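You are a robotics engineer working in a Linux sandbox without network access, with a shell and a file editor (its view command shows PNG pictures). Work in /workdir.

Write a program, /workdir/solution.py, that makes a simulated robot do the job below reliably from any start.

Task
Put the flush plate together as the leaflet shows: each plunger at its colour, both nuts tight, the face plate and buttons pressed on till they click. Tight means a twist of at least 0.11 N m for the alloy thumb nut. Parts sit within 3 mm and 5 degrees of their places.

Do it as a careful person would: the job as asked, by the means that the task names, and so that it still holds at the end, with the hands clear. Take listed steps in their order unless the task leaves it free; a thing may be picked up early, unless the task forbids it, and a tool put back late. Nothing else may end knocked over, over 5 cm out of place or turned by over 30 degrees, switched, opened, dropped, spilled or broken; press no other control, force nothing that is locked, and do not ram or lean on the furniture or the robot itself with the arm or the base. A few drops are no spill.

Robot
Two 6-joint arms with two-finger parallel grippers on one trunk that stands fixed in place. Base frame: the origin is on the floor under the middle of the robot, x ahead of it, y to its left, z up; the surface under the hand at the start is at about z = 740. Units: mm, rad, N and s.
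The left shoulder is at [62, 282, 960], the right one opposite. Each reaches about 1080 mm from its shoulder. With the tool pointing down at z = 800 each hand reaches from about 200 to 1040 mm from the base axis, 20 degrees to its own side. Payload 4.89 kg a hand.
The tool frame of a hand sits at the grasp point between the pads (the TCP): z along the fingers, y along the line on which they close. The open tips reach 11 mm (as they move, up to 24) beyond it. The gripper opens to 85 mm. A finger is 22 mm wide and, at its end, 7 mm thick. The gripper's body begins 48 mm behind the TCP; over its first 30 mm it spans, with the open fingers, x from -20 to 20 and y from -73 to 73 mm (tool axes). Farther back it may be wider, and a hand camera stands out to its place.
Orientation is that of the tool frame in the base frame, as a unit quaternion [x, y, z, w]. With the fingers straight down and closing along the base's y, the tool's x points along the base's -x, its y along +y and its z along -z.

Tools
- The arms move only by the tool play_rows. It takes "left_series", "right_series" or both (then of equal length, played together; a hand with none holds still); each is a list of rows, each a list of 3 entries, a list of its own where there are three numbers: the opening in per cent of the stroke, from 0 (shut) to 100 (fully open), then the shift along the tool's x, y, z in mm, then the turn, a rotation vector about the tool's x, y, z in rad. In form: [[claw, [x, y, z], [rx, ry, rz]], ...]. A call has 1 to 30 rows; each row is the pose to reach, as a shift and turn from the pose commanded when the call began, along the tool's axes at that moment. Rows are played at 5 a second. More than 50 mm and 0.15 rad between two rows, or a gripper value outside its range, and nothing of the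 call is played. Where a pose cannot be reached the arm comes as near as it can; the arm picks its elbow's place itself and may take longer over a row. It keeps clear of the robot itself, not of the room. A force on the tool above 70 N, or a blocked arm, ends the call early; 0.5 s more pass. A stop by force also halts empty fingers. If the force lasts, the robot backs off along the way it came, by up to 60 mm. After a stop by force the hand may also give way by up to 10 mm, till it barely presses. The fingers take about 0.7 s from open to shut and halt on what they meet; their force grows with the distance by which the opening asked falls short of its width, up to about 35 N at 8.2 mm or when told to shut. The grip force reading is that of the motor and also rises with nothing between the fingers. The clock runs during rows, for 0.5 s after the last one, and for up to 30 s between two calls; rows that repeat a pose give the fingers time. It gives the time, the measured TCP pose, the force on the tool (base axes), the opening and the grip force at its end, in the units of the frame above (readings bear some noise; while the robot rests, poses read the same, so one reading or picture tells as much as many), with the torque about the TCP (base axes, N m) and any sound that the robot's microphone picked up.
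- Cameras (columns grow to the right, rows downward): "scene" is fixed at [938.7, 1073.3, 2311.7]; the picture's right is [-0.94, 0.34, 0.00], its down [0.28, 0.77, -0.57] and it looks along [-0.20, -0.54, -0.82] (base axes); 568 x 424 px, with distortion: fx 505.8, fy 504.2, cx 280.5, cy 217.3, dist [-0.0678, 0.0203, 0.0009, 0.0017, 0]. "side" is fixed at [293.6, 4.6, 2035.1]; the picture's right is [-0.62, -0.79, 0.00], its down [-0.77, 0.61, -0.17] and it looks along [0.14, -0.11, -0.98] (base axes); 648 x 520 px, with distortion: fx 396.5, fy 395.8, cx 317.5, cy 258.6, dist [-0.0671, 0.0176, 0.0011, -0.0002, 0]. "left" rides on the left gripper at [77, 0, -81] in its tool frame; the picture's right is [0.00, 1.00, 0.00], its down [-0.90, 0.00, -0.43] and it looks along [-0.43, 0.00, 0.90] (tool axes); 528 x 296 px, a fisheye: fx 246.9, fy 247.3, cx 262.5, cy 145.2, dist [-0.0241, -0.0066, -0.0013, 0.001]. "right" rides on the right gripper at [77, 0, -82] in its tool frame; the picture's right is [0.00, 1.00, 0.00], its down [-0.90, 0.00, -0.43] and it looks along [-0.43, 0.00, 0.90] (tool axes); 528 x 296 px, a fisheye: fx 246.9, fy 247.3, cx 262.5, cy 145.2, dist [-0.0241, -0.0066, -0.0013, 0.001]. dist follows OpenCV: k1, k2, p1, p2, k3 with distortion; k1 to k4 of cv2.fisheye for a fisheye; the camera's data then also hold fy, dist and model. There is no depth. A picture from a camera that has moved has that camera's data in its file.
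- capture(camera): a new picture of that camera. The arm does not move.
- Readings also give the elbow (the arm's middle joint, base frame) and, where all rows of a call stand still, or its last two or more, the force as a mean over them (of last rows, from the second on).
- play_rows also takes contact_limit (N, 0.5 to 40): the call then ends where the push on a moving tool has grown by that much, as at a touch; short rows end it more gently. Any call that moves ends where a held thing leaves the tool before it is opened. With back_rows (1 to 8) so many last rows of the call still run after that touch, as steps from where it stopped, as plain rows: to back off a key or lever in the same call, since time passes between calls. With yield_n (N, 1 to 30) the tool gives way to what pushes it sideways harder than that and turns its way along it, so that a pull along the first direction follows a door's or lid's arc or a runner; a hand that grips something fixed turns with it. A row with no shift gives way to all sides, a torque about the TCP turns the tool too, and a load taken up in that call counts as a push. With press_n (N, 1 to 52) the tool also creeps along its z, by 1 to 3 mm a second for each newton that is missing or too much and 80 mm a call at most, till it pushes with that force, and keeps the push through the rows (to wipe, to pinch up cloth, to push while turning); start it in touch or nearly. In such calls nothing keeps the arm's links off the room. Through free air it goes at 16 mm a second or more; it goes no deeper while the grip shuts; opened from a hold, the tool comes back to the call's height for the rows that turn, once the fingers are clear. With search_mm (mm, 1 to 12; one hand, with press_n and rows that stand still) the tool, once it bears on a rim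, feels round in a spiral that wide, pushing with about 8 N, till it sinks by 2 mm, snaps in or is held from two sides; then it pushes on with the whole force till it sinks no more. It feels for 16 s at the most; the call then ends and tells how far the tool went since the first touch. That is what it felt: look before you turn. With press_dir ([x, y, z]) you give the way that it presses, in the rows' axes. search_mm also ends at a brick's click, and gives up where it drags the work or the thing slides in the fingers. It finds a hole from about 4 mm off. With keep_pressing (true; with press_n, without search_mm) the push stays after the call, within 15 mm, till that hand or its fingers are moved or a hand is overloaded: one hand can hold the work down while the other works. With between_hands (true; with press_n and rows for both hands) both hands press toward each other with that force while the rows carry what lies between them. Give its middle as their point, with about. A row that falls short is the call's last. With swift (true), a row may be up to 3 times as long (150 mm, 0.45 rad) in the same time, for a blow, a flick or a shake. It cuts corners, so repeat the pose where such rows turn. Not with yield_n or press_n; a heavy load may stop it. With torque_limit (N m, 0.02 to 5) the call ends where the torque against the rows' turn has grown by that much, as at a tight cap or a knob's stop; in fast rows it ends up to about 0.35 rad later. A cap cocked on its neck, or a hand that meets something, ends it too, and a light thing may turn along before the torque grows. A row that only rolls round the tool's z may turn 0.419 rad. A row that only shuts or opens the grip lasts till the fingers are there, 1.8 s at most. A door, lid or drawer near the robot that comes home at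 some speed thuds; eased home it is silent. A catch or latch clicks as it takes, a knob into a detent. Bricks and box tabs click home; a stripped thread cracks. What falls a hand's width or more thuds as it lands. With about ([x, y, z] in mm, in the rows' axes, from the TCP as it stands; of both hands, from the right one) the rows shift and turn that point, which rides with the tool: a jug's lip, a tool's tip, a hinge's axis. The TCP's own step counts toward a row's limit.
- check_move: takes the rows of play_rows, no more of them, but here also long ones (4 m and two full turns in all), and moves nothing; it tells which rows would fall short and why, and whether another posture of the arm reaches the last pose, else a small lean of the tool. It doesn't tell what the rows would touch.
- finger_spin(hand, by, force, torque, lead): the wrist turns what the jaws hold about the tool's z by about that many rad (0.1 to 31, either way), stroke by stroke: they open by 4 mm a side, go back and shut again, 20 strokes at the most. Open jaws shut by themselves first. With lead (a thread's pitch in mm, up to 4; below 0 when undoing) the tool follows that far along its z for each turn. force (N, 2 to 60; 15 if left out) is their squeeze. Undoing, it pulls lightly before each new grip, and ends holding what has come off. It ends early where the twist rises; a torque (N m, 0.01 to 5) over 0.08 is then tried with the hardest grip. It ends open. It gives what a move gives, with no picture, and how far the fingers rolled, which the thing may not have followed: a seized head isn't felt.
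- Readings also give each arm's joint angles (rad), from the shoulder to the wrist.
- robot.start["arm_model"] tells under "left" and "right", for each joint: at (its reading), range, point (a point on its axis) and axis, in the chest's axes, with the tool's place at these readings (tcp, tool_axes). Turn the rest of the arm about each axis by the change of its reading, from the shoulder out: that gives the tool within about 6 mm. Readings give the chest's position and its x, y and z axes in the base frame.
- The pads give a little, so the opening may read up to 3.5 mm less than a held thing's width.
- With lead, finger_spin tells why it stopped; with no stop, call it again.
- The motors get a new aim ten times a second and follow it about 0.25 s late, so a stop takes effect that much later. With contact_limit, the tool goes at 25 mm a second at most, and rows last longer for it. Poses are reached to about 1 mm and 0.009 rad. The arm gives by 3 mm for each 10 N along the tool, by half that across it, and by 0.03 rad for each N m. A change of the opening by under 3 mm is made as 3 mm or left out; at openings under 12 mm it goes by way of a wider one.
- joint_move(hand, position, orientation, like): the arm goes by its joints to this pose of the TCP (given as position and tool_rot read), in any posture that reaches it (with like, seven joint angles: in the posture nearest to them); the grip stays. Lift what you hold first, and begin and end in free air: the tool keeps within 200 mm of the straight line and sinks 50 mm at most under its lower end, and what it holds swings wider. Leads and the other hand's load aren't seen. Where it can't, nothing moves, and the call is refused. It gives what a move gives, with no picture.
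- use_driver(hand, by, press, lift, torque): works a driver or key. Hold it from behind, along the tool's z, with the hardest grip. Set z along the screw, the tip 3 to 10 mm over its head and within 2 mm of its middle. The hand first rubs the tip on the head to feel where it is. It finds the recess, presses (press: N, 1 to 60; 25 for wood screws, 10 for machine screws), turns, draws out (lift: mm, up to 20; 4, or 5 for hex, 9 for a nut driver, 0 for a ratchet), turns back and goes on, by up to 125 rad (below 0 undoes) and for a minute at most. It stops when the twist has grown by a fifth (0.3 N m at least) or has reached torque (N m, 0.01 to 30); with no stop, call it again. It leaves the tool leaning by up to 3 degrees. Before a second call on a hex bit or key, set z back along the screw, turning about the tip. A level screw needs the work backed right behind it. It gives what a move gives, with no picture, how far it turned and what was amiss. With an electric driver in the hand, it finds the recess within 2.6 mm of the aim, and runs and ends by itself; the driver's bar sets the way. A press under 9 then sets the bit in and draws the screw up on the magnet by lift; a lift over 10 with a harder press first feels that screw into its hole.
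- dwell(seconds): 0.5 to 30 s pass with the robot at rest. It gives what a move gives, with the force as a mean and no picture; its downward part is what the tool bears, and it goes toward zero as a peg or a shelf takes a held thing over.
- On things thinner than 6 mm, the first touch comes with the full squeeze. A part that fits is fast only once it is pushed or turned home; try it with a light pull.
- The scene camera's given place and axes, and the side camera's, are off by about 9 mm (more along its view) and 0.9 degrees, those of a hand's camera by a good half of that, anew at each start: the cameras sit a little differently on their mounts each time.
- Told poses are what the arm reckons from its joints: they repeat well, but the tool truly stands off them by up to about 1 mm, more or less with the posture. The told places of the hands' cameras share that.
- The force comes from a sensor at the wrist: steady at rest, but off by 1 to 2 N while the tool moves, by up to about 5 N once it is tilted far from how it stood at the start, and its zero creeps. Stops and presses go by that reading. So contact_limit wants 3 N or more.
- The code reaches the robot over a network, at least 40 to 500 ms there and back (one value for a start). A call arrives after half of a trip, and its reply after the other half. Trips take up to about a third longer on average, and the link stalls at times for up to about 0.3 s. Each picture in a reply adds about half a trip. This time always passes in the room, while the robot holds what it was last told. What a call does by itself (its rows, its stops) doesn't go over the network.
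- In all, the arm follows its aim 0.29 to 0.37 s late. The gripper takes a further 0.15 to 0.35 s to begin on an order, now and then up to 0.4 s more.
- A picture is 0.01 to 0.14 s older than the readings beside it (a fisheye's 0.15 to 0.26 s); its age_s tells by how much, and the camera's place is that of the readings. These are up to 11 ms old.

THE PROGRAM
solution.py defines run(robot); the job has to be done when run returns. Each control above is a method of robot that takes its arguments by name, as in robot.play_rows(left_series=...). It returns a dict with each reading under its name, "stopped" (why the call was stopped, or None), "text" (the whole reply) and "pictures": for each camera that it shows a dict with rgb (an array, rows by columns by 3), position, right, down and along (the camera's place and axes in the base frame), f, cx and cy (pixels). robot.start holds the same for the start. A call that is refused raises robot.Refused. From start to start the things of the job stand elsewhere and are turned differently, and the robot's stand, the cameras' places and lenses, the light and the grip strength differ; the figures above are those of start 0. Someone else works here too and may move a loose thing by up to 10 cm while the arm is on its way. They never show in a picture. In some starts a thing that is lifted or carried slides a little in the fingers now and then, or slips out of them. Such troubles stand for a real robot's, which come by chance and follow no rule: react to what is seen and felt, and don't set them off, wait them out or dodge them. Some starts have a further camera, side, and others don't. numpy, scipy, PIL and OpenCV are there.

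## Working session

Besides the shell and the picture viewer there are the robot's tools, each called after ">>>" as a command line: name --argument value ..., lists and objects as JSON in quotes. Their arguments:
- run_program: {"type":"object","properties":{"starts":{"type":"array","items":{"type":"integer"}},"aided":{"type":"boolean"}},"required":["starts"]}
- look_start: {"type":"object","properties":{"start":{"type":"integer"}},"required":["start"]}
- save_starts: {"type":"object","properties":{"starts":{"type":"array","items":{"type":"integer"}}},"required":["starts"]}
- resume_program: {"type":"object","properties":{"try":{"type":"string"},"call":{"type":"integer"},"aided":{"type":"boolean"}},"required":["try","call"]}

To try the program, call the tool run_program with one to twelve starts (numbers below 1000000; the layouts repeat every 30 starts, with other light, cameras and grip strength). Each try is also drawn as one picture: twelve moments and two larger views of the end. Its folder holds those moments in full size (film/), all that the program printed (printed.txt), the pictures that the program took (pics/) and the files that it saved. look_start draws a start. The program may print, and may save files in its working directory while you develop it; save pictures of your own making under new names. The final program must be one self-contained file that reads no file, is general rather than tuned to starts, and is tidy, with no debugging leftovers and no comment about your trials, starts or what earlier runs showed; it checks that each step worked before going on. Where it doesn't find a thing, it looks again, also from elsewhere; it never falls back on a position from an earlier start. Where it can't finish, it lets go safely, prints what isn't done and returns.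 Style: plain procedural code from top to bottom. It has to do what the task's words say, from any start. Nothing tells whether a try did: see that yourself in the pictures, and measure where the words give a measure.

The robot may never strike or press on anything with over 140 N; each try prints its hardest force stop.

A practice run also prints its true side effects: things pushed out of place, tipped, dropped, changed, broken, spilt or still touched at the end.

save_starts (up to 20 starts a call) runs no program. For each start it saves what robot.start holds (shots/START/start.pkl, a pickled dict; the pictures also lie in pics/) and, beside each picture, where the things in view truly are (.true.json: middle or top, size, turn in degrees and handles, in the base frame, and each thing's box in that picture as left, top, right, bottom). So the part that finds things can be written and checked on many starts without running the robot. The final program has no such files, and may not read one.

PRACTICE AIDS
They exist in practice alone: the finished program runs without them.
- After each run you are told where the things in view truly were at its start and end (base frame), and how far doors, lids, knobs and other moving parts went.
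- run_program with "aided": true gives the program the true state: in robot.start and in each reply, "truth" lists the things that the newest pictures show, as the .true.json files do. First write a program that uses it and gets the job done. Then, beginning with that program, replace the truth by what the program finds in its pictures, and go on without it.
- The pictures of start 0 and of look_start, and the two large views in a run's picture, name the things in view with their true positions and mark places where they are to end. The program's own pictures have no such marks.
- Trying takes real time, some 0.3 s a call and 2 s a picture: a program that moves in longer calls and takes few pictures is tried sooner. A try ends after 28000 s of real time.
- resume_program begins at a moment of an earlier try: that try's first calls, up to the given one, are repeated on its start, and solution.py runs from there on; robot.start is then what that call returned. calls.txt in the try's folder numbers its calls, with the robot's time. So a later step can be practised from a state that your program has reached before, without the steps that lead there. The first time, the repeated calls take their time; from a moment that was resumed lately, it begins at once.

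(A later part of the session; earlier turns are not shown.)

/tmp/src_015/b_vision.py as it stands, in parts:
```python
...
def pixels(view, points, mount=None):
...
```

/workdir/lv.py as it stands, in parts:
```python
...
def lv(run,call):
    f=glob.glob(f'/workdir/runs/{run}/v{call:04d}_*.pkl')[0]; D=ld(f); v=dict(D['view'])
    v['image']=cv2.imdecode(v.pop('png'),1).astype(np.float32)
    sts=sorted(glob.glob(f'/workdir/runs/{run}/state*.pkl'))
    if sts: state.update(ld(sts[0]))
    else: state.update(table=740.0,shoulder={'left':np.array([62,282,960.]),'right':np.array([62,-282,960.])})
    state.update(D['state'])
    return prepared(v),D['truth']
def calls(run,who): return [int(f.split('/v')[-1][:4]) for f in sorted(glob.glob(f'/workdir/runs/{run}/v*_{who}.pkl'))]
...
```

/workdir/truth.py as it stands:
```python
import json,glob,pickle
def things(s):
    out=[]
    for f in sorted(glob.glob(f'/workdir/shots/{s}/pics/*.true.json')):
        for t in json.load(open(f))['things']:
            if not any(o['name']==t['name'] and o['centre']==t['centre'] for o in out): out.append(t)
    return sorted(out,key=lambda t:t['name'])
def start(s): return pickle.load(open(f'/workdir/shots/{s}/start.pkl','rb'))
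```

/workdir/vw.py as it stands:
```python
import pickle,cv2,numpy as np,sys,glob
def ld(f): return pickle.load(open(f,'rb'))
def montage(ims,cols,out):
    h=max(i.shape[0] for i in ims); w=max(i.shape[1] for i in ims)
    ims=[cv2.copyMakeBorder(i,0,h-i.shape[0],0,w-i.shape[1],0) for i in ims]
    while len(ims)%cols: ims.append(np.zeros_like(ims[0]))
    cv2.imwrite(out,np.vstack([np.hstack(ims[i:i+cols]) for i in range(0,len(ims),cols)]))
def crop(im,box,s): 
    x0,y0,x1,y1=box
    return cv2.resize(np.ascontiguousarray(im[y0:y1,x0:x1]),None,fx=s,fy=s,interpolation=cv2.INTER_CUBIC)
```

```bash
cd /workdir; cat devhooks.py inject.py; cat lg.sh sh.sh ev.sh; cat lv.py t22.py; ls runs
```

```text
# ================================================================ development logging
import pickle, sys, time, traceback, copy
np.set_printoptions(precision=1, suppress=True, linewidth=200)
DEV = {"truth": [], "n": 0, "depth": 0, "log": None, "calls": 0, "notes": []}
def LOG(*a):
    DEV["log"].write(f"{state['reading']['clock']:7.1f} c{DEV['calls']:<4}" + "  " * DEV["depth"] + " ".join(str(x) for x in a) + "\n"); DEV["log"].flush()
def kind_of(name):
    for k, n in (('spring','spring'),('blue','blue plunger'),('green','green plunger'),('nut','nut'),('large','large button'),('small','small button'),('bar','bar'),('face','plate'),('board','board'),('frame','frame')):
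        if k in name: return n
def near_truth(kind, p):
    T = [t for t in DEV["truth"] if kind_of(t["name"]) == kind]
    if not T: return ""
    t = min(T, key=lambda t: length(p - t["centre"]))
    return f"[est-true {np.round(p - t['centre'], 1)} tilt {t['tilt']} yaw {t['yaw']:.0f}]"
def P(pose):
    return f"{np.round(pose[0],1)} tilt {np.degrees(tilt(pose)):.1f} yaw {np.degrees(np.arctan2(pose[1][1,0],pose[1][0,0])):.1f}"
def TH(t): return f"{t['kind']} {P(t['pose'])} { {k: round(v, 2) for k, v in t['likeness'].items()} } {near_truth(t['kind'], t['pose'][0])}"
class Spy:
    def __init__(s, r): s.r = r; s.start = r.start; s.Refused = r.Refused
    def __getattr__(s, name):
        def call(**kw):
            reply = getattr(s.r, name)(**kw); DEV["calls"] += 1
            if reply.get("truth"): DEV["truth"] = reply["truth"]
            extra = [l for l in reply["text"].split("\n") if not l.startswith(("left_", "right_", "chest", "clock", "left joints", "right joints", "taken"))]
            if extra: LOG("~", name, [e[:110] for e in extra], {k: v for k, v in kw.items() if "series" not in k})
            return reply
        return call
def hook(name, before=None, after=None, keep=False):
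    f = globals()[name]
    def g(*a, **k):
        if keep:
            pickle.dump({x: y for x, y in state.items() if x not in ("robot", "reading")}, open(f"state{DEV['calls']:04d}.pkl", "wb"))
        m = before(*a, **k) if before else None
        if before: LOG(">", name, m); DEV["depth"] += 1
        t0 = time.process_time()
        try: r = f(*a, **k)
        finally:
            if before: DEV["depth"] -= 1
        if after:
            m = after(r, *a, **k)
            if m is not None: LOG("<", name, m, f"cpu {time.process_time() - t0:.0f}" if time.process_time() - t0 > 5 else "")
        return r
    globals()[name] = g
_look = look
def look(hand):
    v = _look(hand); DEV["n"] += 1
    who = sys._getframe(1).f_code.co_name
    DEV["view"] = f"v{DEV['calls']:04d}_{who}.pkl"
    pickle.dump({"view": {**{k: x for k, x in v.items() if k not in ("clear", "image")}, "png": cv2.imencode(".jpg", v["image"].astype(np.uint8), [1, 98, cv2.IMWRITE_JPEG_SAMPLING_FACTOR, cv2.IMWRITE_JPEG_SAMPLING_FACTOR_444])[1]},
                 "truth": DEV["truth"], "state": {k: state.get(k) for k in ("mount", "frame", "held", "mounted", "things", "leaflet")}}, open(DEV["view"], "wb"))
    return v
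_support = support
def support(*a):
    DEV["support"] = _support(*a); return DEV["support"]
_fit = fit
def fit(views, shape, pose, *a, **k):
    r = _fit(views, shape, pose, *a, **k); DEV["fit"] = (pose, r); return r
def FIT():
    d = compose(inverse(DEV["fit"][0]), DEV["fit"][1])
    return f"support {DEV['support']:.2f} shift {np.round(d[0], 2).tolist()} turn {np.round(np.degrees(turn_vector(d[1])), 2).tolist()}"
def bad(r, name):
    if not r: DEV["notes"].append(name)
    return r
def frame_text():
    f = state["frame"]; return f"{P(f)} {near_truth('frame', f[0] + 27 * UP)}"
def stock(r, *a):
    for t in state["things"]: LOG("    ", TH(t))
    return f"leaflet {state['leaflet'] and np.round(state['leaflet'])}"
def lowered(r, hand, goal, *a, **k):
    d = compose(inverse(goal), measured(hand))
    return f"gap {r:.1f} off {np.round((measured(hand)[0] - goal[0])[:2], 2).tolist()} turn {np.round(np.degrees(turn_vector(d[1])), 2).tolist()} F {state['reading'][hand + '_ft_force']} w {width(hand)}"
def plan_text(r, *a):
    return f"{len(r)} " + (f"price {r[0]['price']:.2f} lean {np.degrees(np.arcsin(r[0]['tool'][1][2,0])):.0f} end {np.degrees(np.arcsin(r[0]['ending'][2,0])):.0f} width {r[0]['grasp']['width']} take {r[0]['grasp']['take']}" if r else "")
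def held_text(view):
    h = state["held"]; return near_truth(h["kind"], compose(view["tool"], h["pose"])[0])
hook("mount", lambda k, s: (k, s[0]), lambda r, *a: r, keep=True)
hook("calibrate", None, lambda r, h: f"{h} {r} support {DEV['support']:.2f} {frame_text()} mount {np.round(state['mount'][h][0], 1)} {np.round(np.degrees(turn_vector(state['mount'][h][1])), 2).tolist()}")
hook("take_stock", None, stock)
hook("survey", lambda: DEV["notes"].append("survey"), None)
hook("inspect", None, lambda r, t, w: TH(t))
hook("fix_frame", None, lambda r, *a: f"{bad(r, 'fix_frame')} {FIT()} {frame_text()}")
hook("best_plan", None, lambda r, *a: plan_text([r]) + f" direct {r.get('direct')}" if r else f"{bad(r, 'no plan')}")
hook("pick", lambda h, t, p: (h, t["kind"], DEV["calls"]), lambda r, h, t, p: f"{bad(r, 'pick')} w {width(h)} {FIT()}")
hook("lower", None, lowered)
hook("travel", None, lambda r, h, g, *a: None if r else f"FAILED {bad(r, 'travel')} {h} goal {P(g)} at {P(measured(h))}")
hook("seen_in_hand", None, lambda r, v: f"{bad(r is not None, 'slid')} {FIT()} {held_text(v)} {DEV['view']}")
hook("push_plan", None, lambda r, *a: (DEV["notes"].append("push" if r else "NO PUSH"), r and (round(r["price"], 1), r["shift"], P(r["tool"]), r["push"]))[1])
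hook("make_room", lambda *a: "", lambda r, *a: r)
hook("way_out", None, lambda r, t: r if r.any() else None)
hook("finish_nut", lambda h, s, g: g, lambda r, *a: r)
hook("insert", lambda h, s: "", lambda r, *a: bad(r, "insert"))
hook("set_down", lambda *a: DEV["notes"].append("set_down " + state["held"]["kind"]), lambda r, *a: "")
hook("tighten", lambda *a: "", lambda r, *a: bad(r, "tighten"))
hook("press_home", lambda *a: "", lambda r, *a: bad(r, "press"))
hook("came_to_its_seat", lambda *a: "", lambda r, *a: (DEV["notes"].append("SEATED") if r else None, r)[1])
hook("lose", None, lambda r, k: (DEV["notes"].append("lost " + k), k)[1])
hook("draw_frame_closer", lambda: frame_text(), lambda r: frame_text())
_run = run
def run(robot):
    DEV["log"] = open("log.txt", "w")
    try:
        if RESUME:
            saved = pickle.loads(RESUMES[min(RESUMES, key=lambda c: abs(c - robot.start["clock"]))])
            state.update({"lost": set(), **saved}, robot=Spy(robot), reading=robot.start)
            steps = [(kind, seat) for kind, seats in SEATS.items() for seat in seats][len(state["mounted"]):][:MOUNTS]
            while steps and mount(*steps[0]): state["mounted"].append(steps.pop(0))
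            for hand in SIDE: park(hand)
        else:
            _run(Spy(robot))
    except Exception:
        print(traceback.format_exc()[-1500:])
    print("clock", state["reading"]["clock"], "calls", DEV["calls"], "pictures", DEV["n"], "mounted", len(state["mounted"]), ",".join(n for n in DEV["notes"] if n not in ("insert", "survey")).replace("set_down", "sd").replace(" plunger", "").replace(" button", "")[:330])
_carry = carry
CH = {}
ATTEMPTS = 12
def chance(): return CH.setdefault("rng", np.random.default_rng(int(abs(state["frame"][0][0] * 1000)) % 100000))
def carry(hand, goal):
    rng = chance()
    kind = state["held"]["kind"]
    odds = {"bar": 0.8, "nut": 0.35, "plate": 0.5}.get(kind, 0.25)
    if sys._getframe(1).f_code.co_name == "insert" and CH.get("n", 0) < 4 + (kind in PRESSED) and kind not in CH and rng.random() < odds:
        CH["n"] = CH.get("n", 0) + 1; CH[kind] = 1
        mode = rng.random()
        if mode < 0.25: there = raised(goal, 4), 
        else:
            back = (measured(hand)[0] - goal[0]) * [1, 1, 0]
            r = min(length(back), 5 + (260 if kind in PRESSED else 120) * rng.random() ** 1.3)
            there = within_reach(hand, at_height((goal[0] + r * unit(back), goal[1]), state["table"] + CARRY)),
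        there = there[0][0], turn(rng.normal(0, 0.04 if kind not in ROUND else 0.15, 3)) @ there[0][1]
        _carry(hand, there)
        if state["held"]:
            w = state["held"]["grasp"]["width"]; grip(hand, w + 7); grip(hand, 0)
            T = state["robot"].capture(camera=hand)
            LOG("INJECTED DROP", kind, "offset", np.round(there[0] - goal[0]), [(t["centre"], t["tilt"], np.round(placed(inverse(state["frame"]), t["centre"]))) for t in DEV["truth"] if kind_of(t["name"]) == kind])
            DEV["notes"].append("DROP")
        return holding(hand) and False
    return _carry(hand, goal)
_locate = locate
def locate(kind):
    thing = _locate(kind)
    if thing and kind in BUTTONS and "flip" + kind not in CH and tilt(thing["pose"]) < 0.01:
        CH["flip" + kind] = 1
        if chance().random() < 0.2:
            thing.update(pose=compose(thing["pose"], (np.zeros(3), DOWN)), known=True); LOG("INJECTED FLIP"); DEV["notes"].append("FLIP")
    return thing
#!/bin/bash
cut -c1-${2:-200} runs/$1/log.txt | sed -e 's/stopped in row \([0-9]*\) ([a-z]* hand): the force on the tool changed by as much as was asked[^]]*/touch \1/'
#!/bin/bash
# sh.sh RUN 'from regex' N [cols]
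./lg.sh $1 ${4:-210} | grep -v "^.\{13\} \{7,\}[a-z]" | grep -v "~ play_rows \['touch\|< set_down\|> set_down\|> insert\|> pick" | awk "/$2/{p=1} p" | head -$3 | sed -e 's/  */ /g' -e 's/ F \[.*\] w / w /' -e 's/ turn \[[^]]*\] w / w /'
#!/bin/bash
# context before each failure event
./lg.sh $1 ${3:-190} | grep -v "~ play_rows \['touch" | grep -v "^.\{13\} \{7,\}[a-z]" | grep -B${2:-4} -A1 -E "pick False|insert False|> survey|seen_in_hand False|tighten False|press_home False" | grep -v "> insert\|> set_down\|< set_down"
from dv import *
def lv(run,call):
    f=glob.glob(f'/workdir/runs/{run}/v{call:04d}_*.pkl')[0]; D=ld(f); v=dict(D['view'])
    v['image']=cv2.imdecode(v.pop('png'),1).astype(np.float32)
    sts=sorted(glob.glob(f'/workdir/runs/{run}/state*.pkl'))
    if sts: state.update(ld(sts[0]))
    else: state.update(table=740.0,shoulder={'left':np.array([62,282,960.]),'right':np.array([62,-282,960.])})
    state.update(D['state'])
    return prepared(v),D['truth']
def calls(run,who): return [int(f.split('/v')[-1][:4]) for f in sorted(glob.glob(f'/workdir/runs/{run}/v*_{who}.pkl'))]
def at_pose(hand,pose,w=85):
    state['reading']={hand+'_position':pose[0],hand+'_tool_rot':Rotation.from_matrix(pose[1]).as_quat(),hand+'_width':w,'clock':0}
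from lv import *
import dv,re
def restore(r,c,kind):
    """state as at the inspection that ended with call c"""
    cs=[k for k in calls(r,'close_views') if k<=c][-3:]
    V=[lv(r,k) for k in cs]; v,T=V[-1]
    l=[l for l in open(f'runs/{r}/log.txt') if f' c{c} ' in l and 'inspect' in l][0]
    p=np.array([float(x) for x in re.search(r'\[(.*?)\]',l).group(1).split()])
    thing=min(state['things'],key=lambda t:length(t['pose'][0]-p)+1000*(kind not in t['likeness']))
    dv.close_views=lambda *a:[x[0] for x in V]
    inspect(thing,kind)
    hand=hand_at(thing); at_pose(hand,v['tool'])
    return hand,thing,[x[0] for x in V],T
if __name__=='__main__':
  for r,c,kind in (('017_start199',301,'nut'),):
    hand,thing,V,T=restore(r,c,kind)
    print(thing['pose'][0],[(t['kind'],(t['pose'][0]-thing['pose'][0]).round(),{k:round(x,2) for k,x in t.get('likeness',{}).items()}) for t in state['things'] if length(t['pose'][0]-thing['pose'][0])<250])
    for tight,least in ((False,0),(True,0),(True,0.5)):
        P=leaning_grasps(hand,thing,neighbours(thing,least),tight)
        print([(round(p['price'],2),round(tilt((0,-p['tool'][1])),2),round(tilt((0,-p['ending'])),2)) for p in P[:40:3]], len(P), sorted({round(angle_between(p['tool'][1][:,2],p['ending'][:,2]),2) for p in P}))
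    P=[p for p in P if angle_between(p['tool'][1][:,2],p['ending'][:,2])>1]; print([round(p['price'],2) for p in P])
003_start0
004_start28
005_start28
006_start28
007_start28
008_start28
009_start61
009_start63
009_start69
009_start76
010_start28
011_start28
012_start28
013_start2
013_start28
013_start6
013_start9
014_start120
014_start121
014_start129
014_start130
014_start131
014_start134
014_start136
014_start139
014_start142
014_start143
014_start149
014_start28
015_start153
015_start154
015_start155
015_start157
015_start160
015_start162
015_start168
015_start170
015_start171
015_start174
015_start175
015_start176
016_start176
017_start183
017_start184
017_start185
017_start187
017_start188
017_start190
017_start192
017_start194
017_start197
017_start199
017_start203
017_start207
```

```bash
cd /workdir; ./sh.sh 017_start199 'mount..nut' 110 200
```

```text
(no output)
```

```bash
cd /workdir; cat dv.py; cat t21.py; cat t15.py
```

```text
import glob,pickle,time,sys
from vw import *
for f in sorted(glob.glob('/workdir/src/[a-y]_*.py')): exec(compile(open(f).read(),f,'exec'))
np.set_printoptions(precision=2,suppress=True,linewidth=200)
def load(s):
    D=ld(glob.glob(f'/workdir/runs/*_start{s}/data.pkl')[-1])
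    for k,v in D.items():
        if isinstance(v,list) and k!='truth':
            D[k]=[prepared({**x,'image':x['image'].astype(np.float32)}) for x in v]
    state.update(table=740.0,mount=dict(D['mount']),shoulder={'left':np.array([60,420,960.]),'right':np.array([60,-420,960.])})
    return D
def tpose(t,dz=0): return np.array(t['centre'],float)+[0,0,dz],yawed(np.radians(t['yaw']))
def show(view,items,box=None,s=3,mask=False):
    im=np.clip(view['image'][...,::-1],0,255).astype(np.uint8).copy()
    if mask: im[view['clear']==0]=im[view['clear']==0]//2+np.array([0,0,90],np.uint8)
    if box is None: box=(0,0,528,296)
    elif np.isscalar(box):
        c=np.clip(pixels(view,items[0][1][0]),box,[528-box,296-box]).astype(int); box=(c[0]-box,c[1]-box,c[0]+box,c[1]+box)
    im=crop(im,box,s)
    for shape,pose in items:
        for p in drawn(view,shape,pose)[1]:
            q=(p-box[:2]+0.5)*s-0.5
            cv2.circle(im,(int(q[0]*16),int(q[1]*16)),12,(255,0,255),-1,cv2.LINE_AA,4)
    return im
def calibrated(s):
    D=load(s); t=D['truth'][0]
    for h in SIDE:
        pose=tpose(t,-27); V=D['cal_'+h]
        for reaches in ((14,12,9,6),(4,3),(2,1.5,1.5)):
            pose=fit([past_fingers(v,8 if reaches[0]>10 else 2) for v in V],SHAPES['frame'],pose,[10,10,3,0,0,0.05],reaches,calibrate=True)
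        D['frame_'+h]=pose
    return D
def kind_of(name):
    for k,n in (('spring','spring'),('blue','blue plunger'),('green','green plunger'),('nut','nut'),('large','large button'),('small','small button'),('bar','bar'),('face','plate'),('board','board'),('frame','frame')):
        if k in name: return n
def tilt_of(pose): return np.degrees(angle_between(pose[1][:,2],UP))
import truth as TR
def start_views(s):
    st=TR.start(s); out={}
    class Rb: start=st
    begin(Rb)
    for h in SIDE:
        p=st['pictures'][h]
        out[h]=prepared({"hand":h,"image":p["rgb"].astype(np.float32),"told":camera_axes(p),"tool":measured(h),"opening":85,"dist":np.array(p["dist"]),"focal":np.array([p["f"],p["fy"]]),"middle":np.array([p["cx"],p["cy"]])})
    return out
from lv import *
v,T=lv('015_start171',calls('015_start171','close_views')[-1])
print([(t['kind'],t['pose'][0]) for t in state['things'] if 'button' in t['kind']])
for kind in BUTTONS:
  for p in ([650,-200,749.5],[600,-450,749.5],[800,-300,749.5]):
    state['things']=[]; state['hand for']={k:'right' for k in SEATS}
    thing={'kind':kind,'pose':(np.array(p),DOWN),'likeness':{kind:1}}; state['things']=[thing]
    for k in range(3):
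        at_pose('right',upright_tool('right',[650,-200,900]))
        plan=best_plan('right',thing,SEATS[kind][0],[])
        if not plan: print('none');break
        if plan.get('direct') is not None: print('direct');break
        state['held']={'kind':kind,'grasp':plan['grasp'],'pose':squared(kind,compose(inverse(plan['tool']),thing['pose'])),'taken at':None}
        state['things']=[]
        tool=free_place('right',plan['ending']); pose=compose(tool,state['held']['pose'])
        print(kind,round(plan['price'],2),'lean',round(tilt((0,-plan['tool'][1])),2),round(tilt((0,-tool[1])),2),'->',pose[0],round(tilt(pose),2))
        thing['pose']=pose if tilt(pose)>0.5 else levelled(pose); state['things']=[thing]
from lv import *
def truth_things(s,rng):
    T=TR.things(s); out=[]
    for t in T:
        k=kind_of(t['name'])
        if k is None: continue
        if k=='frame': state['frame']=tpose(t,-27); continue
        p=tpose(t)
        if k=='board':
            p=at_height(p,740)
            if 'parts' in t['name']:
                for x in (-75,75): out.append({'kind':'holder','pose':(p[0]+np.array([-20,x,19]),np.eye(3)),'likeness':{}})
        out.append({'kind':k,'pose':p,'likeness':{k:1},'tilt':t['tilt']})
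    out=[t for t in out if not(t['kind']=='holder' and any('plunger' in o['kind'] and length((o['pose'][0]-t['pose'][0])[:2])<12 for o in out))]
    state['things']=out
    B=heights([t for t in out if t['kind']=='board'])
    for t in out:
        if t.get('tilt',0)>2 and t['kind'] in ROUND:
            best=[]
            for a in np.arange(36)*np.pi/18:
                R=yawed(a)@turn([0,np.radians(t['tilt']),0]); c=np.concatenate(clouds(t['kind'],(t['pose'][0],R)))
                best.append((abs(room(B,c))+0.01*rng.random(),R))
            t['pose']=(t['pose'][0],min(best,key=lambda e:e[0])[1])
    f=state['frame'][0]; state['leaflet']=(f[0]+190,f[1]-210,f[1]+210)
    state['hand for']={k:'right' if k in BUTTONS+['plate'] else 'left' for k in SEATS}
sl=lambda R: round(np.degrees(np.arcsin(R[2,0])))
if __name__=='__main__':
  rng=np.random.default_rng(0)
  for s in range(30):
    start_views(s); truth_things(s,rng)
    if not frame_in_reach(state['frame'],3): state['frame']=state['frame'][0]-[75,0,0],state['frame'][1]
    for th in sorted(state['things'],key=lambda t:list(SEATS).index(t['kind']) if t['kind'] in SEATS else 0):
        k=th['kind']
        if k not in GRIPS: continue
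        hand=hand_at(th); t0=time.time()
        p=best_plan(hand,th,SEATS[k][0],[]); t1=time.time()
        keep=state['things']=[t for t in state['things'] if t is not th]
        if 'plunger' in k and th['tilt']<20: keep.append({'kind':'holder','pose':raised(th['pose'],-12),'likeness':{}})
        if not p: print(s,k,th['tilt'],'NONE'); continue
        if p.get('direct'):
            if p['price']>1.5: print(s,k,'straight',round(p['price'],2))
            continue
        held=squared(k,compose(inverse(p['tool']),th['pose'])); at_pose(hand,p['tool'])
        state['held']={'kind':k,'grasp':p['grasp'],'pose':held,'taken at':None}
        goal=free_place(hand,p['ending'])
        print(s,k,th['tilt'],'cost',round(p['price'],2),'w',p['grasp']['width'],'lean',sl(p['tool'][1]),'->',goal and sl(goal[1]),'rest',round(tilt_of((0,p['ending']@held[1]))),'to',goal and (goal[0]-p['tool'][0]).round(),round(t1-t0,1),round(time.time()-t1,1),flush=True)
```

```bash
cd /workdir; grep -n "mount" runs/017_start199/log.txt | cut -c1-120; ./sh.sh 017_start199 'mount ..nut' 90 200
```

```text
1:   45.4 c30  < calibrate right True support 0.75 [696.7   0.4 740. ] tilt 0.0 yaw -95.2 [est-true [ 0.7 -0.6  0. ] til
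2:   72.0 c45  < calibrate left True support 0.76 [696.6   0.2 740. ] tilt 0.0 yaw -95.1 [est-true [ 0.6 -0.8  0. ] tilt
26:   72.0 c45  > mount ('spring', array([-45.,   0.,  17.]))
38:  125.4 c61  < mount True 
39:  125.4 c61  > mount ('spring', array([45.,  0., 17.]))
120:  303.4 c153 < mount True cpu 14
121:  303.4 c153 > mount ('blue plunger', array([-45.,   0.,  33.]))
133:  335.7 c169 < mount True 
134:  335.7 c169 > mount ('green plunger', array([45.,  0., 33.]))
146:  366.0 c185 < mount True 
147:  366.0 c185 > mount ('bar', array([ 0.,  0., 39.]))
191:  476.4 c240 < mount True cpu 17
192:  476.4 c240 > mount ('nut', array([-92. ,   0. ,  48.5]))
211:  675.2 c264 < mount True 
212:  675.2 c264 > mount ('nut', array([92. ,  0. , 48.5]))
338: 1086.2 c464 < mount False cpu 74
 476.4 c240 > mount ('nut', array([-92. , 0. , 48.5]))
 484.2 c246 < inspect nut [551.9 264. 754.7] tilt 0.0 yaw 0.1 {'spring': 0.21, 'nut': 0.75, 'holder': 0.22} [est-true [-0.1 -0. 0.7] tilt 0 yaw -20] 
 484.2 c246 < best_plan 1 price 0.01 lean 0 end 0 width 19.6 take 35 direct True 
 492.5 c249 < lower gap 0.5 off [0.54, -0.1] w 35.1 
 495.4 c251 < pick True w 20.0 support 0.70 shift [-0.13, 0.05, -0.0] turn [0.0, 0.0, -0.0] 
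 498.6 c253 < seen_in_hand True support 0.83 shift [0.65, 0.02, 0.09] turn [-0.0, -0.05, -0.0] [est-true [-0. -0.1 0.4] tilt 0 yaw -116] v0253_insert.pkl 
 498.6 c253 < fix_frame True support 0.73 shift [0.19, 0.64, 0.0] turn [0.0, 0.0, 0.14] [696.3 0.1 740. ] tilt 0.0 yaw -95.2 [est-true [ 0.3 -0.9 0. ] tilt 0 yaw -96] 
 501.6 c254 < lower gap -0.2 off [0.43, 0.3] w 20.0 
 501.6 c254 < insert True 
 501.6 c254 > tighten 
 501.6 c255 ~ finger_spin ['fingers rolled: 16.93', 'strokes: 6'] {'hand': 'left', 'by': 31, 'force': 20, 'torque': 0.16, 'lead': 0.8}
 565.4 c257 ~ finger_spin ['fingers rolled: 15.708', 'strokes: 6'] {'hand': 'left', 'by': 31, 'force': 20, 'torque': 0.16, 'lead': 0.8}
 630.7 c259 ~ finger_spin ['fingers rolled: 4.852', 'strokes: 4', 'stopped: the twist at the wrist rose to the torque asked for'] {'hand': 'left', 'by': 31, 'force': 20, 'torque': 0.16, 'lead': 0
 674.0 c263 < lower gap -0.2 off [0.08, 0.27] w 0.0 
 675.2 c264 < tighten True 
 675.2 c264 < mount True 
 675.2 c264 > mount ('nut', array([92. , 0. , 48.5]))
 683.7 c270 < inspect nut [526.1 486.1 749.4] tilt 90.7 yaw 1.9 {'spring': 0.28, 'nut': 0.54, 'holder': 0.28} [est-true [ 1.1 0.1 -0.6] tilt 90 yaw -179] 
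 683.7 c270 < best_plan 1 price 3.77 lean 56 end -7 width 19.6 take 35 direct None 
 697.1 c274 < lower gap 0.3 off [0.53, 0.14] w 34.8 
 700.0 c276 < pick True w 20.0 support 0.55 shift [0.01, -0.32, 0.19] turn [0.0, -0.0, 0.0] 
 707.4 c278 < lower gap 0.4 off [-0.5, 0.33] w 20.0 
 718.1 c286 < inspect nut [560.7 437.3 754.7] tilt 180.0 yaw -179.8 {'spring': 0.21, 'nut': 0.68, 'holder': 0.19} [est-true [0.7 0.3 0.7] tilt 180 yaw -35] 
 718.1 c286 < best_plan 1 price 4.50 lean 0 end 0 width 19.6 take 35 direct None 
 727.8 c289 < lower gap 0.1 off [-0.26, -0.38] w 35.7 
 730.7 c291 < pick True w 18.8 support 0.57 shift [0.31, 0.06, 0.02] turn [-0.0, -0.0, -0.0] 
 736.9 c293 < lower gap -0.1 off [0.51, 0.26] w 18.8 
 747.4 c301 < inspect nut [565.4 435.8 754.2] tilt 180.0 yaw 179.9 {'spring': 0.22, 'nut': 0.71, 'holder': 0.22} [est-true [ 0.4 -0.2 0.2] tilt 180 yaw 31] 
 747.4 c301 < best_plan 1 price 4.50 lean 0 end 0 width 19.6 take 35 direct None 
 757.5 c304 < lower gap 0.4 off [0.52, 0.06] w 35.1 
 760.5 c306 < pick True w 19.1 support 0.60 shift [-0.31, -0.07, -0.05] turn [0.0, 0.0, 0.0] 
 766.6 c308 < lower gap -0.2 off [1.08, 0.25] w 19.1 
 777.0 c316 < inspect nut [566.2 435.9 754.6] tilt 180.0 yaw -180.0 {'spring': 0.22, 'nut': 0.67, 'holder': 0.23} [est-true [ 0.2 -0.1 0.6] tilt 180 yaw 104] 
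 777.0 c316 < best_plan 1 price 4.50 lean 0 end 0 width 19.6 take 35 direct None 
 786.4 c319 < lower gap 0.0 off [-0.18, -0.05] w 35.1 
 789.5 c321 < pick True w 19.1 support 0.57 shift [-0.25, 0.15, -0.05] turn [-0.0, -0.0, 0.0] 
 795.5 c323 < lower gap -0.2 off [0.41, 0.42] w 19.1 
 805.9 c331 < inspect nut [565.1 435.4 754.4] tilt 180.0 yaw -179.7 {'spring': 0.22, 'nut': 0.7, 'holder': 0.23} [est-true [ 0.1 -0.6 0.4] tilt 180 yaw 174] 
 805.9 c331 < best_plan 1 price 4.50 lean 0 end 0 width 19.6 take 35 direct None 
 815.2 c334 < lower gap -0.0 off [0.46, 0.66] w 35.1 
 816.8 c336 ~ play_rows ['stopped in row 3 (left hand): the held thing left the tool; the commanded pose is now the measured one'] {}
 818.5 c336 < lose nut 
 820.2 c337 < pick False w 29.9 support 0.55 shift [0.01, 0.18, -0.04] turn [0.0, 0.0, 0.0] 
 820.2 c337 > came_to_its_seat 
 832.0 c340 < lower gap -3.3 off [0.19, 0.21] w 0.0 
 833.3 c341 < came_to_its_seat False 
 833.3 c341 > survey None
 859.2 c358 < fix_frame True support 0.62 shift [-0.32, 0.01, 0.0] turn [0.0, 0.0, -0.16] [696.3 0.4 740. ] tilt 0.0 yaw -95.4 [est-true [ 1.3 -0.6 0. ] tilt 0 yaw -96] 
 859.2 c358 < take_stock leaflet [ 840. -152. 288.] cpu 13
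 882.8 c365 < inspect nut [560.8 435.9 754.5] tilt 180.0 yaw 180.0 {'spring': 0.21, 'nut': 0.71, 'holder': 0.21} [est-true [-0.2 -0.1 0.5] tilt 180 yaw 178] 
 882.8 c365 < best_plan 1 price 4.50 lean 0 end 0 width 19.6 take 35 direct None 
 893.6 c368 < lower gap 0.1 off [0.34, 0.07] w 34.8 
 896.7 c370 < pick True w 19.1 support 0.56 shift [0.08, 0.15, -0.04] turn [-0.0, -0.0, 0.0] 
 902.9 c372 < lower gap -0.2 off [0.79, 0.1] w 19.1 
 913.4 c380 < inspect nut [565.8 435.4 754.4] tilt 180.0 yaw -180.0 {'spring': 0.22, 'nut': 0.72, 'holder': 0.23} [est-true [-0.2 -0.6 0.4] tilt 180 yaw 109] 
 913.4 c380 < best_plan 1 price 4.50 lean 0 end 0 width 19.6 take 35 direct None 
 924.1 c383 < lower gap 0.5 off [-0.09, -0.16] w 35.1 
 927.2 c385 < pick True w 19.7 support 0.57 shift [-0.06, 0.2, -0.07] turn [-0.0, -0.0, 0.0] 
 933.4 c387 < lower gap -0.5 off [0.57, 0.13] w 19.7 
 943.8 c395 < inspect nut [565.5 435.6 754.1] tilt 180.0 yaw 179.9 {'spring': 0.21, 'nut': 0.7, 'holder': 0.21} [est-true [ 0.5 -0.4 0.1] tilt 180 yaw 40] 
 943.8 c395 < best_plan 1 price 4.50 lean 0 end 0 width 19.6 take 35 direct None 
 955.1 c398 < lower gap -0.4 off [0.53, 0.63] w 34.8 
 958.0 c400 < pick True w 19.7 support 0.57 shift [-0.15, 0.03, -0.09] turn [0.0, -0.0, 0.0] 
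 964.2 c402 < lower gap -0.8 off [0.17, 0.12] w 19.7 
 974.7 c410 < inspect nut [565.2 435.6 754.6] tilt 180.0 yaw 180.0 {'spring': 0.22, 'nut': 0.7, 'holder': 0.24} [est-true [ 0.2 -0.4 0.6] tilt 180 yaw -28] 
 974.7 c410 < best_plan 1 price 4.50 lean 0 end 0 width 19.6 take 35 direct None 
 986.0 c413 < lower gap 0.1 off [-0.06, -0.02] w 35.7 
 988.9 c415 < pick True w 20.0 support 0.59 shift [0.18, 0.37, -0.05] turn [-0.0, 0.0, 0.0] 
 994.9 c417 < lower gap -0.1 off [0.4, 0.28] w 20.0 
 1005.7 c425 < inspect nut [565.3 435.7 754.4] tilt 180.0 yaw -180.0 {'spring': 0.21, 'nut': 0.7, 'holder': 0.21} [est-true [ 0.3 -0.3 0.4] tilt 180 yaw -96] 
 1005.7 c425 < best_plan 1 price 4.50 lean 0 end 0 width 19.6 take 35 direct None 
 1015.1 c428 < lower gap 0.1 off [0.54, 0.16] w 34.8 
 1018.3 c430 < pick True w 20.0 support 0.55 shift [0.01, 0.29, -0.06] turn [0.0, 0.0, 0.0] 
 1024.3 c432 < lower gap -0.6 off [0.83, 0.02] w 20.0 
 1034.7 c440 < inspect nut [565.9 435.6 754.5] tilt 180.0 yaw -180.0 {'spring': 0.22, 'nut': 0.71, 'holder': 0.23} [est-true [-0.1 -0.4 0.5] tilt 180 yaw -164] 
 1034.7 c440 < best_plan 1 price 4.50 lean 0 end 0 width 19.6 take 35 direct None 
 1043.5 c443 < lower gap 0.2 off [0.1, -0.29] w 34.8 
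 1046.6 c445 < pick True w 20.0 support 0.54 shift [0.16, 0.32, -0.06] turn [-0.0, 0.0, 0.0] 
 1052.7 c447 < lower gap -0.7 off [0.72, 0.14] w 19.1 
 1063.0 c455 < inspect nut [565.4 435.8 754.6] tilt 180.0 yaw -180.0 {'spring': 0.21, 'nut': 0.71, 'holder': 0.22} [est-true [ 0.4 -0.2 0.6] tilt 180 yaw 145] 
 1063.0 c455 < best_plan 1 price 4.50 lean 0 end 0 width 19.6 take 35 direct None 
 1073.4 c458 < lower gap 0.3 off [-0.31, 0.05] w 35.7 
 1076.6 c460 < pick True w 19.7 support 0.55 shift [-0.19, 0.27, -0.07] turn [0.0, -0.0, 0.0] 
 1082.7 c462 < lower gap -0.4 off [0.56, 0.54] w 19.1 
 1086.2 c464 < mount False cpu 74
```

```bash
cd /workdir; cat vw.py; cat > t23.py <<'EOF'
from lv import *
r='017_start199'
ims=[]
for c,p in ((246,[551.9,264,754.7]),(270,[526.1,486.1,749.4]),(286,[560.7,437.3,754.7])):
    cs=[k for k in calls(r,'close_views') if k<=c][-3:]
    for k in cs:
        v,T=lv(r,k)
        q=np.clip(pixels(v,np.array(p)),30,[498,266]).astype(int)
        im=np.clip(v['image'][...,::-1],0,255).astype(np.uint8)
        ims.append(cv2.resize(im[q[1]-30:q[1]+30,q[0]-30:q[0]+30],None,fx=6,fy=6,interpolation=cv2.INTER_CUBIC))
cv2.imwrite('v/a.png',np.vstack([np.hstack(ims[i:i+3]) for i in (0,3,6)]))
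EOF
python3 t23.py
```

```text
import pickle,cv2,numpy as np,sys,glob
def ld(f): return pickle.load(open(f,'rb'))
def montage(ims,cols,out):
    h=max(i.shape[0] for i in ims); w=max(i.shape[1] for i in ims)
    ims=[cv2.copyMakeBorder(i,0,h-i.shape[0],0,w-i.shape[1],0) for i in ims]
    while len(ims)%cols: ims.append(np.zeros_like(ims[0]))
    cv2.imwrite(out,np.vstack([np.hstack(ims[i:i+cols]) for i in range(0,len(ims),cols)]))
def crop(im,box,s): 
    x0,y0,x1,y1=box
    return cv2.resize(np.ascontiguousarray(im[y0:y1,x0:x1]),None,fx=s,fy=s,interpolation=cv2.INTER_CUBIC)
```

View /workdir/v/a.png

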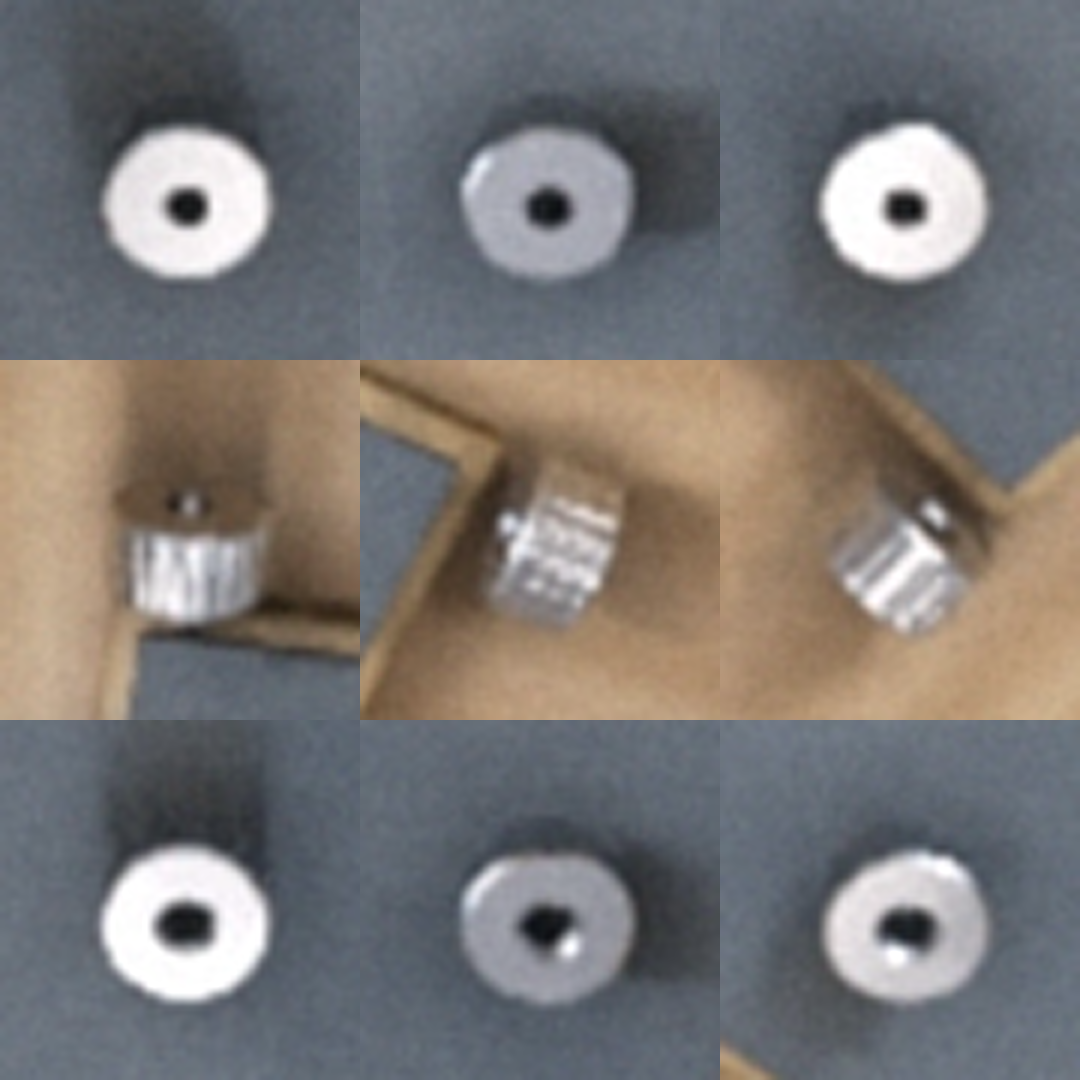

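```bash
cd /workdir; ./sh.sh 017_start185 'mount ..small' 150 190 | grep -v "lower gap\|seen_in_hand True\|fix_frame True" | head -90
```

```text
 905.6 c330 > mount ('small button', array([45., 0., 58.]))
 913.1 c336 < inspect small button [ 570.7 -299.6 758.1] tilt 0.0 yaw 0.1 {'large button': 0.18, 'small button': 0.59} [est-true [-0.3 0.4 -0.9] tilt 0 yaw -126] 
 913.1 c336 INJECTED FLIP
 913.1 c336 < best_plan 1 price 3.52 lean 45 end -45 width 41.6 take 58 direct None 
 930.1 c342 < pick True w 42.0 support 0.44 shift [-0.46, 0.2, 0.07] turn [0.0, -0.0, -0.0] 
 948.4 c352 < inspect small button [ 593.7 -301. 770.4] tilt 90.5 yaw -175.8 {'large button': 0.23, 'small button': 0.55} [est-true [0.7 0. 0.4] tilt 90 yaw -82] 
 948.4 c352 < best_plan 1 price 2.04 lean 45 end -45 width 41.6 take 58 direct None 
 961.9 c357 < pick True w 41.5 support 0.55 shift [0.07, 0.03, 0.12] turn [0.0, 0.0, -0.0] 
 979.2 c367 < inspect small button [ 609.1 -303.7 759.8] tilt 0.0 yaw -0.0 {'large button': 0.17, 'small button': 0.7} [est-true [0.1 0.3 0.8] tilt 180 yaw -179] 
 979.2 c367 < best_plan 1 price 0.01 lean 0 end 0 width 41.6 take 58 direct True 
 989.3 c372 < pick True w 42.0 support 0.71 shift [-0.08, -0.33, 0.15] turn [0.0, 0.0, 0.0] 
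 1036.1 c412 < insert False 
 1050.8 c422 < inspect small button [708.7 184.6 750.1] tilt 180.0 yaw 179.9 {'large button': 0.19, 'small button': 0.61} [est-true [-0.3 0.6 0.1] tilt 180 yaw -91] 
 1050.8 c422 < best_plan 1 price 3.70 lean 0 end 0 width 41.6 take 58 direct None 
 1065.3 c428 < pick True w 42.0 support 0.67 shift [0.0, -0.13, 0.04] turn [0.0, 0.0, -0.0] 
 1079.3 c438 < inspect small button [708.7 184.8 750.8] tilt 180.0 yaw 179.9 {'large button': 0.19, 'small button': 0.62} [est-true [-0.3 0.8 0.8] tilt 180 yaw -92] 
 1079.3 c438 < best_plan 1 price 3.70 lean 0 end 0 width 41.6 take 58 direct None 
 1094.5 c444 < pick True w 42.0 support 0.67 shift [-0.21, -0.22, 0.09] turn [-0.0, 0.0, -0.0] 
 1108.3 c454 < inspect small button [708.7 185.3 750.8] tilt 180.0 yaw 179.9 {'large button': 0.18, 'small button': 0.6} [est-true [-0.3 1.3 0.8] tilt 180 yaw -91] 
 1108.3 c454 < best_plan 1 price 3.70 lean 0 end 0 width 41.6 take 58 direct None 
 1121.6 c460 < pick True w 42.0 support 0.66 shift [0.07, -0.22, 0.07] turn [0.0, 0.0, -0.0] 
 1135.5 c470 < inspect small button [708.2 184.9 750.7] tilt 180.0 yaw 179.9 {'large button': 0.18, 'small button': 0.6} [est-true [0.2 0.9 0.7] tilt 180 yaw -92] 
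 1135.5 c470 < best_plan 1 price 3.70 lean 0 end 0 width 41.6 take 58 direct None 
 1148.9 c476 < pick True w 42.0 support 0.67 shift [-0.04, -0.43, 0.02] turn [0.0, -0.0, 0.0] 
 1162.6 c486 < inspect small button [708.4 184.1 750.8] tilt 180.0 yaw -180.0 {'large button': 0.17, 'small button': 0.61} [est-true [-0.6 1.1 0.8] tilt 180 yaw -92] 
 1162.6 c486 < best_plan 1 price 3.70 lean 0 end 0 width 41.6 take 58 direct None 
 1176.1 c492 < pick True w 42.0 support 0.67 shift [-0.19, -0.5, 0.07] turn [-0.0, 0.0, -0.0] 
 1190.2 c502 < inspect small button [708.7 185.2 750.7] tilt 180.0 yaw 179.9 {'large button': 0.18, 'small button': 0.6} [est-true [-0.3 1.2 0.7] tilt 180 yaw -92] 
 1190.2 c502 < best_plan 1 price 3.70 lean 0 end 0 width 41.6 take 58 direct None 
 1205.4 c508 < pick True w 42.0 support 0.67 shift [-0.13, -0.33, 0.11] turn [-0.0, -0.0, -0.0] 
 1219.3 c518 < inspect small button [708.8 185. 751. ] tilt 180.0 yaw 180.0 {'large button': 0.18, 'small button': 0.61} [est-true [-0.2 1. 1. ] tilt 180 yaw -93] 
 1219.3 c518 < best_plan 1 price 3.70 lean 0 end 0 width 41.6 take 58 direct None 
 1232.7 c524 < pick True w 42.0 support 0.66 shift [0.07, -0.09, 0.15] turn [0.0, -0.0, -0.0] 
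 1246.5 c534 < inspect small button [708.3 185.2 750.6] tilt 180.0 yaw 180.0 {'large button': 0.19, 'small button': 0.6} [est-true [-0.7 1.2 0.6] tilt 180 yaw -93] 
 1246.5 c534 < best_plan 1 price 3.70 lean 0 end 0 width 41.6 take 58 direct None 
 1261.2 c540 < pick True w 42.0 support 0.66 shift [-0.41, -0.25, -0.01] turn [-0.0, -0.0, 0.0] 
 1275.4 c550 < inspect small button [708.4 185.4 750.3] tilt 180.0 yaw 179.9 {'large button': 0.2, 'small button': 0.61} [est-true [-0.6 0.4 0.3] tilt 180 yaw -93] 
 1275.4 c550 < best_plan 1 price 3.70 lean 0 end 0 width 41.6 take 58 direct None 
 1289.0 c556 < pick True w 42.0 support 0.67 shift [-0.21, 0.09, -0.04] turn [0.0, 0.0, 0.0] 
 1296.6 c560 < mount False cpu 54
```

```bash
cd /workdir; grep -h "inspect.*button.*tilt 1[78][0-9] yaw" runs/017*/log.txt | cut -c1-170 | head -0; for r in runs/01[3457]*; do grep -H "inspect.*button.*\] tilt \(1[0-9][0-9]\|[2-9][0-9]\) yaw" $r/log.txt | sed -e 's/  */ /g' -e 's/{[^}]*}//' | cut -c1-170 | head -6; done
```

```text
runs/014_start120/log.txt: 778.5 c233 < inspect small button [ 654.4 -359. 757.1] tilt 19.1 yaw -0.9  [est-true [0.4 0. 0.1] tilt 20 yaw 76] 
runs/014_start120/log.txt: 828.7 c257 < inspect small button [ 654.5 -358.8 757.5] tilt 22.6 yaw 1.2  [est-true [0.5 0.2 0.5] tilt 20 yaw 76] 
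runs/014_start120/log.txt: 920.8 c301 < inspect small button [ 654.2 -358.9 757.2] tilt 18.2 yaw -0.6  [est-true [0.2 0.1 0.2] tilt 20 yaw 76] 
runs/014_start136/log.txt: 845.0 c276 < inspect small button [ 656.5 -467. 756.8] tilt 19.0 yaw -0.1  [est-true [ 0.5 -0. 0.8] tilt 20 yaw 34] 
runs/014_start139/log.txt: 752.4 c257 < inspect small button [ 502.6 -376.2 757.3] tilt 23.7 yaw 0.0  [est-true [-0.4 -0.2 -0.7] tilt 25 yaw 108] 
runs/015_start168/log.txt: 1167.8 c402 < inspect small button [ 627.4 -311.5 757.8] tilt 23.0 yaw 1.5  [est-true [-0.6 0.5 -0.2] tilt 24 yaw -130] 
runs/017_start183/log.txt: 1079.1 c406 < inspect small button [ 510.3 -452.2 757.5] tilt 22.8 yaw -0.1  [est-true [ 0.3 0.8 -0.5] tilt 24 yaw 133] 
runs/017_start184/log.txt: 1549.3 c516 < inspect large button [ 566.1 -282.1 778.7] tilt 89.9 yaw 0.2  [est-true [ 1.1 -0.1 0.7] tilt 90 yaw 90] 
runs/017_start184/log.txt: 1587.6 c531 < inspect large button [ 578. -288.2 760.3] tilt 0.0 yaw -0.0  [est-true [ 0. -0.2 1.3] tilt 180 yaw -36] 
runs/017_start184/log.txt: 1688.3 c586 < inspect large button [550.7 -37.3 751.2] tilt 180.0 yaw 180.0  [est-true [-0.3 -0.3 1.2] tilt 180 yaw -49] 
runs/017_start184/log.txt: 1728.8 c602 < inspect large button [551.2 -36.9 769.4] tilt 90.1 yaw 52.8  [est-true [0.2 0.1 1.4] tilt 90 yaw -127] 
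runs/017_start185/log.txt: 948.4 c352 < inspect small button [ 593.7 -301. 770.4] tilt 90.5 yaw -175.8  [est-true [0.7 0. 0.4] tilt 90 yaw -82] 
runs/017_start185/log.txt: 979.2 c367 < inspect small button [ 609.1 -303.7 759.8] tilt 0.0 yaw -0.0  [est-true [0.1 0.3 0.8] tilt 180 yaw -179] 
runs/017_start185/log.txt: 1050.8 c422 < inspect small button [708.7 184.6 750.1] tilt 180.0 yaw 179.9  [est-true [-0.3 0.6 0.1] tilt 180 yaw -91] 
runs/017_start185/log.txt: 1079.3 c438 < inspect small button [708.7 184.8 750.8] tilt 180.0 yaw 179.9  [est-true [-0.3 0.8 0.8] tilt 180 yaw -92] 
runs/017_start185/log.txt: 1108.3 c454 < inspect small button [708.7 185.3 750.8] tilt 180.0 yaw 179.9  [est-true [-0.3 1.3 0.8] tilt 180 yaw -91] 
runs/017_start185/log.txt: 1135.5 c470 < inspect small button [708.2 184.9 750.7] tilt 180.0 yaw 179.9  [est-true [0.2 0.9 0.7] tilt 180 yaw -92] 
runs/017_start192/log.txt: 904.4 c318 < inspect small button [ 477.3 -370.6 756.8] tilt 18.5 yaw -0.1  [est-true [-0.7 0.4 0.8] tilt 20 yaw 137] 
runs/017_start203/log.txt: 1250.5 c506 < inspect large button [ 623.1 -229.7 778.2] tilt 91.0 yaw 136.7  [est-true [ 0.1 -0.7 0.2] tilt 90 yaw -45] 
runs/017_start203/log.txt: 1281.8 c522 < inspect large button [ 637.2 -242.8 759.8] tilt 0.0 yaw 0.0  [est-true [ 0.2 -0.8 0.8] tilt 180 yaw 170] 
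runs/017_start203/log.txt: 1356.9 c577 < inspect large button [593.5 -22.3 750.5] tilt 180.0 yaw -179.9  [est-true [ 0.5 -0.3 0.5] tilt 180 yaw 162] 
runs/017_start203/log.txt: 1389.8 c593 < inspect large button [598.4 -17. 769.1] tilt 89.7 yaw 51.6  [est-true [ 0.4 -0. 0.1] tilt 90 yaw 52] 
runs/017_start203/log.txt: 1418.2 c609 < inspect large button [592.1 -26.8 769.3] tilt 90.2 yaw -106.2  [est-true [0.1 0.2 0.3] tilt 90 yaw 75] 
```

```bash
cd /workdir; cat > t23.py <<'EOF'
from lv import *
def strip(items,half=45,s=4):
    rows=[]
    for r,c,p in items:
        ims=[]
        for k in [k for k in calls(r,'close_views') if k<=c][-3:]:
            v,T=lv(r,k)
            q=np.clip(pixels(v,np.array(p)),half,[528-half,296-half]).astype(int)
            im=np.clip(v['image'][...,::-1],0,255).astype(np.uint8)
            ims.append(cv2.resize(im[q[1]-half:q[1]+half,q[0]-half:q[0]+half],None,fx=s,fy=s,interpolation=cv2.INTER_CUBIC))
        rows.append(np.hstack(ims))
    return rows
if __name__=='__main__':
    rows=strip([('017_start185',336,[570.7,-299.6,758]),('017_start185',367,[609,-303.7,759.8]),('017_start185',352,[593.7,-301,770]),('017_start184',531,[578,-288,760]),('017_start203',522,[637,-243,760]),('017_start203',577,[593.5,-22.3,750.5])],65,2)
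    montage(rows,2,'v/a.png')
EOF
python3 t23.py
```

```text
(no output)
```

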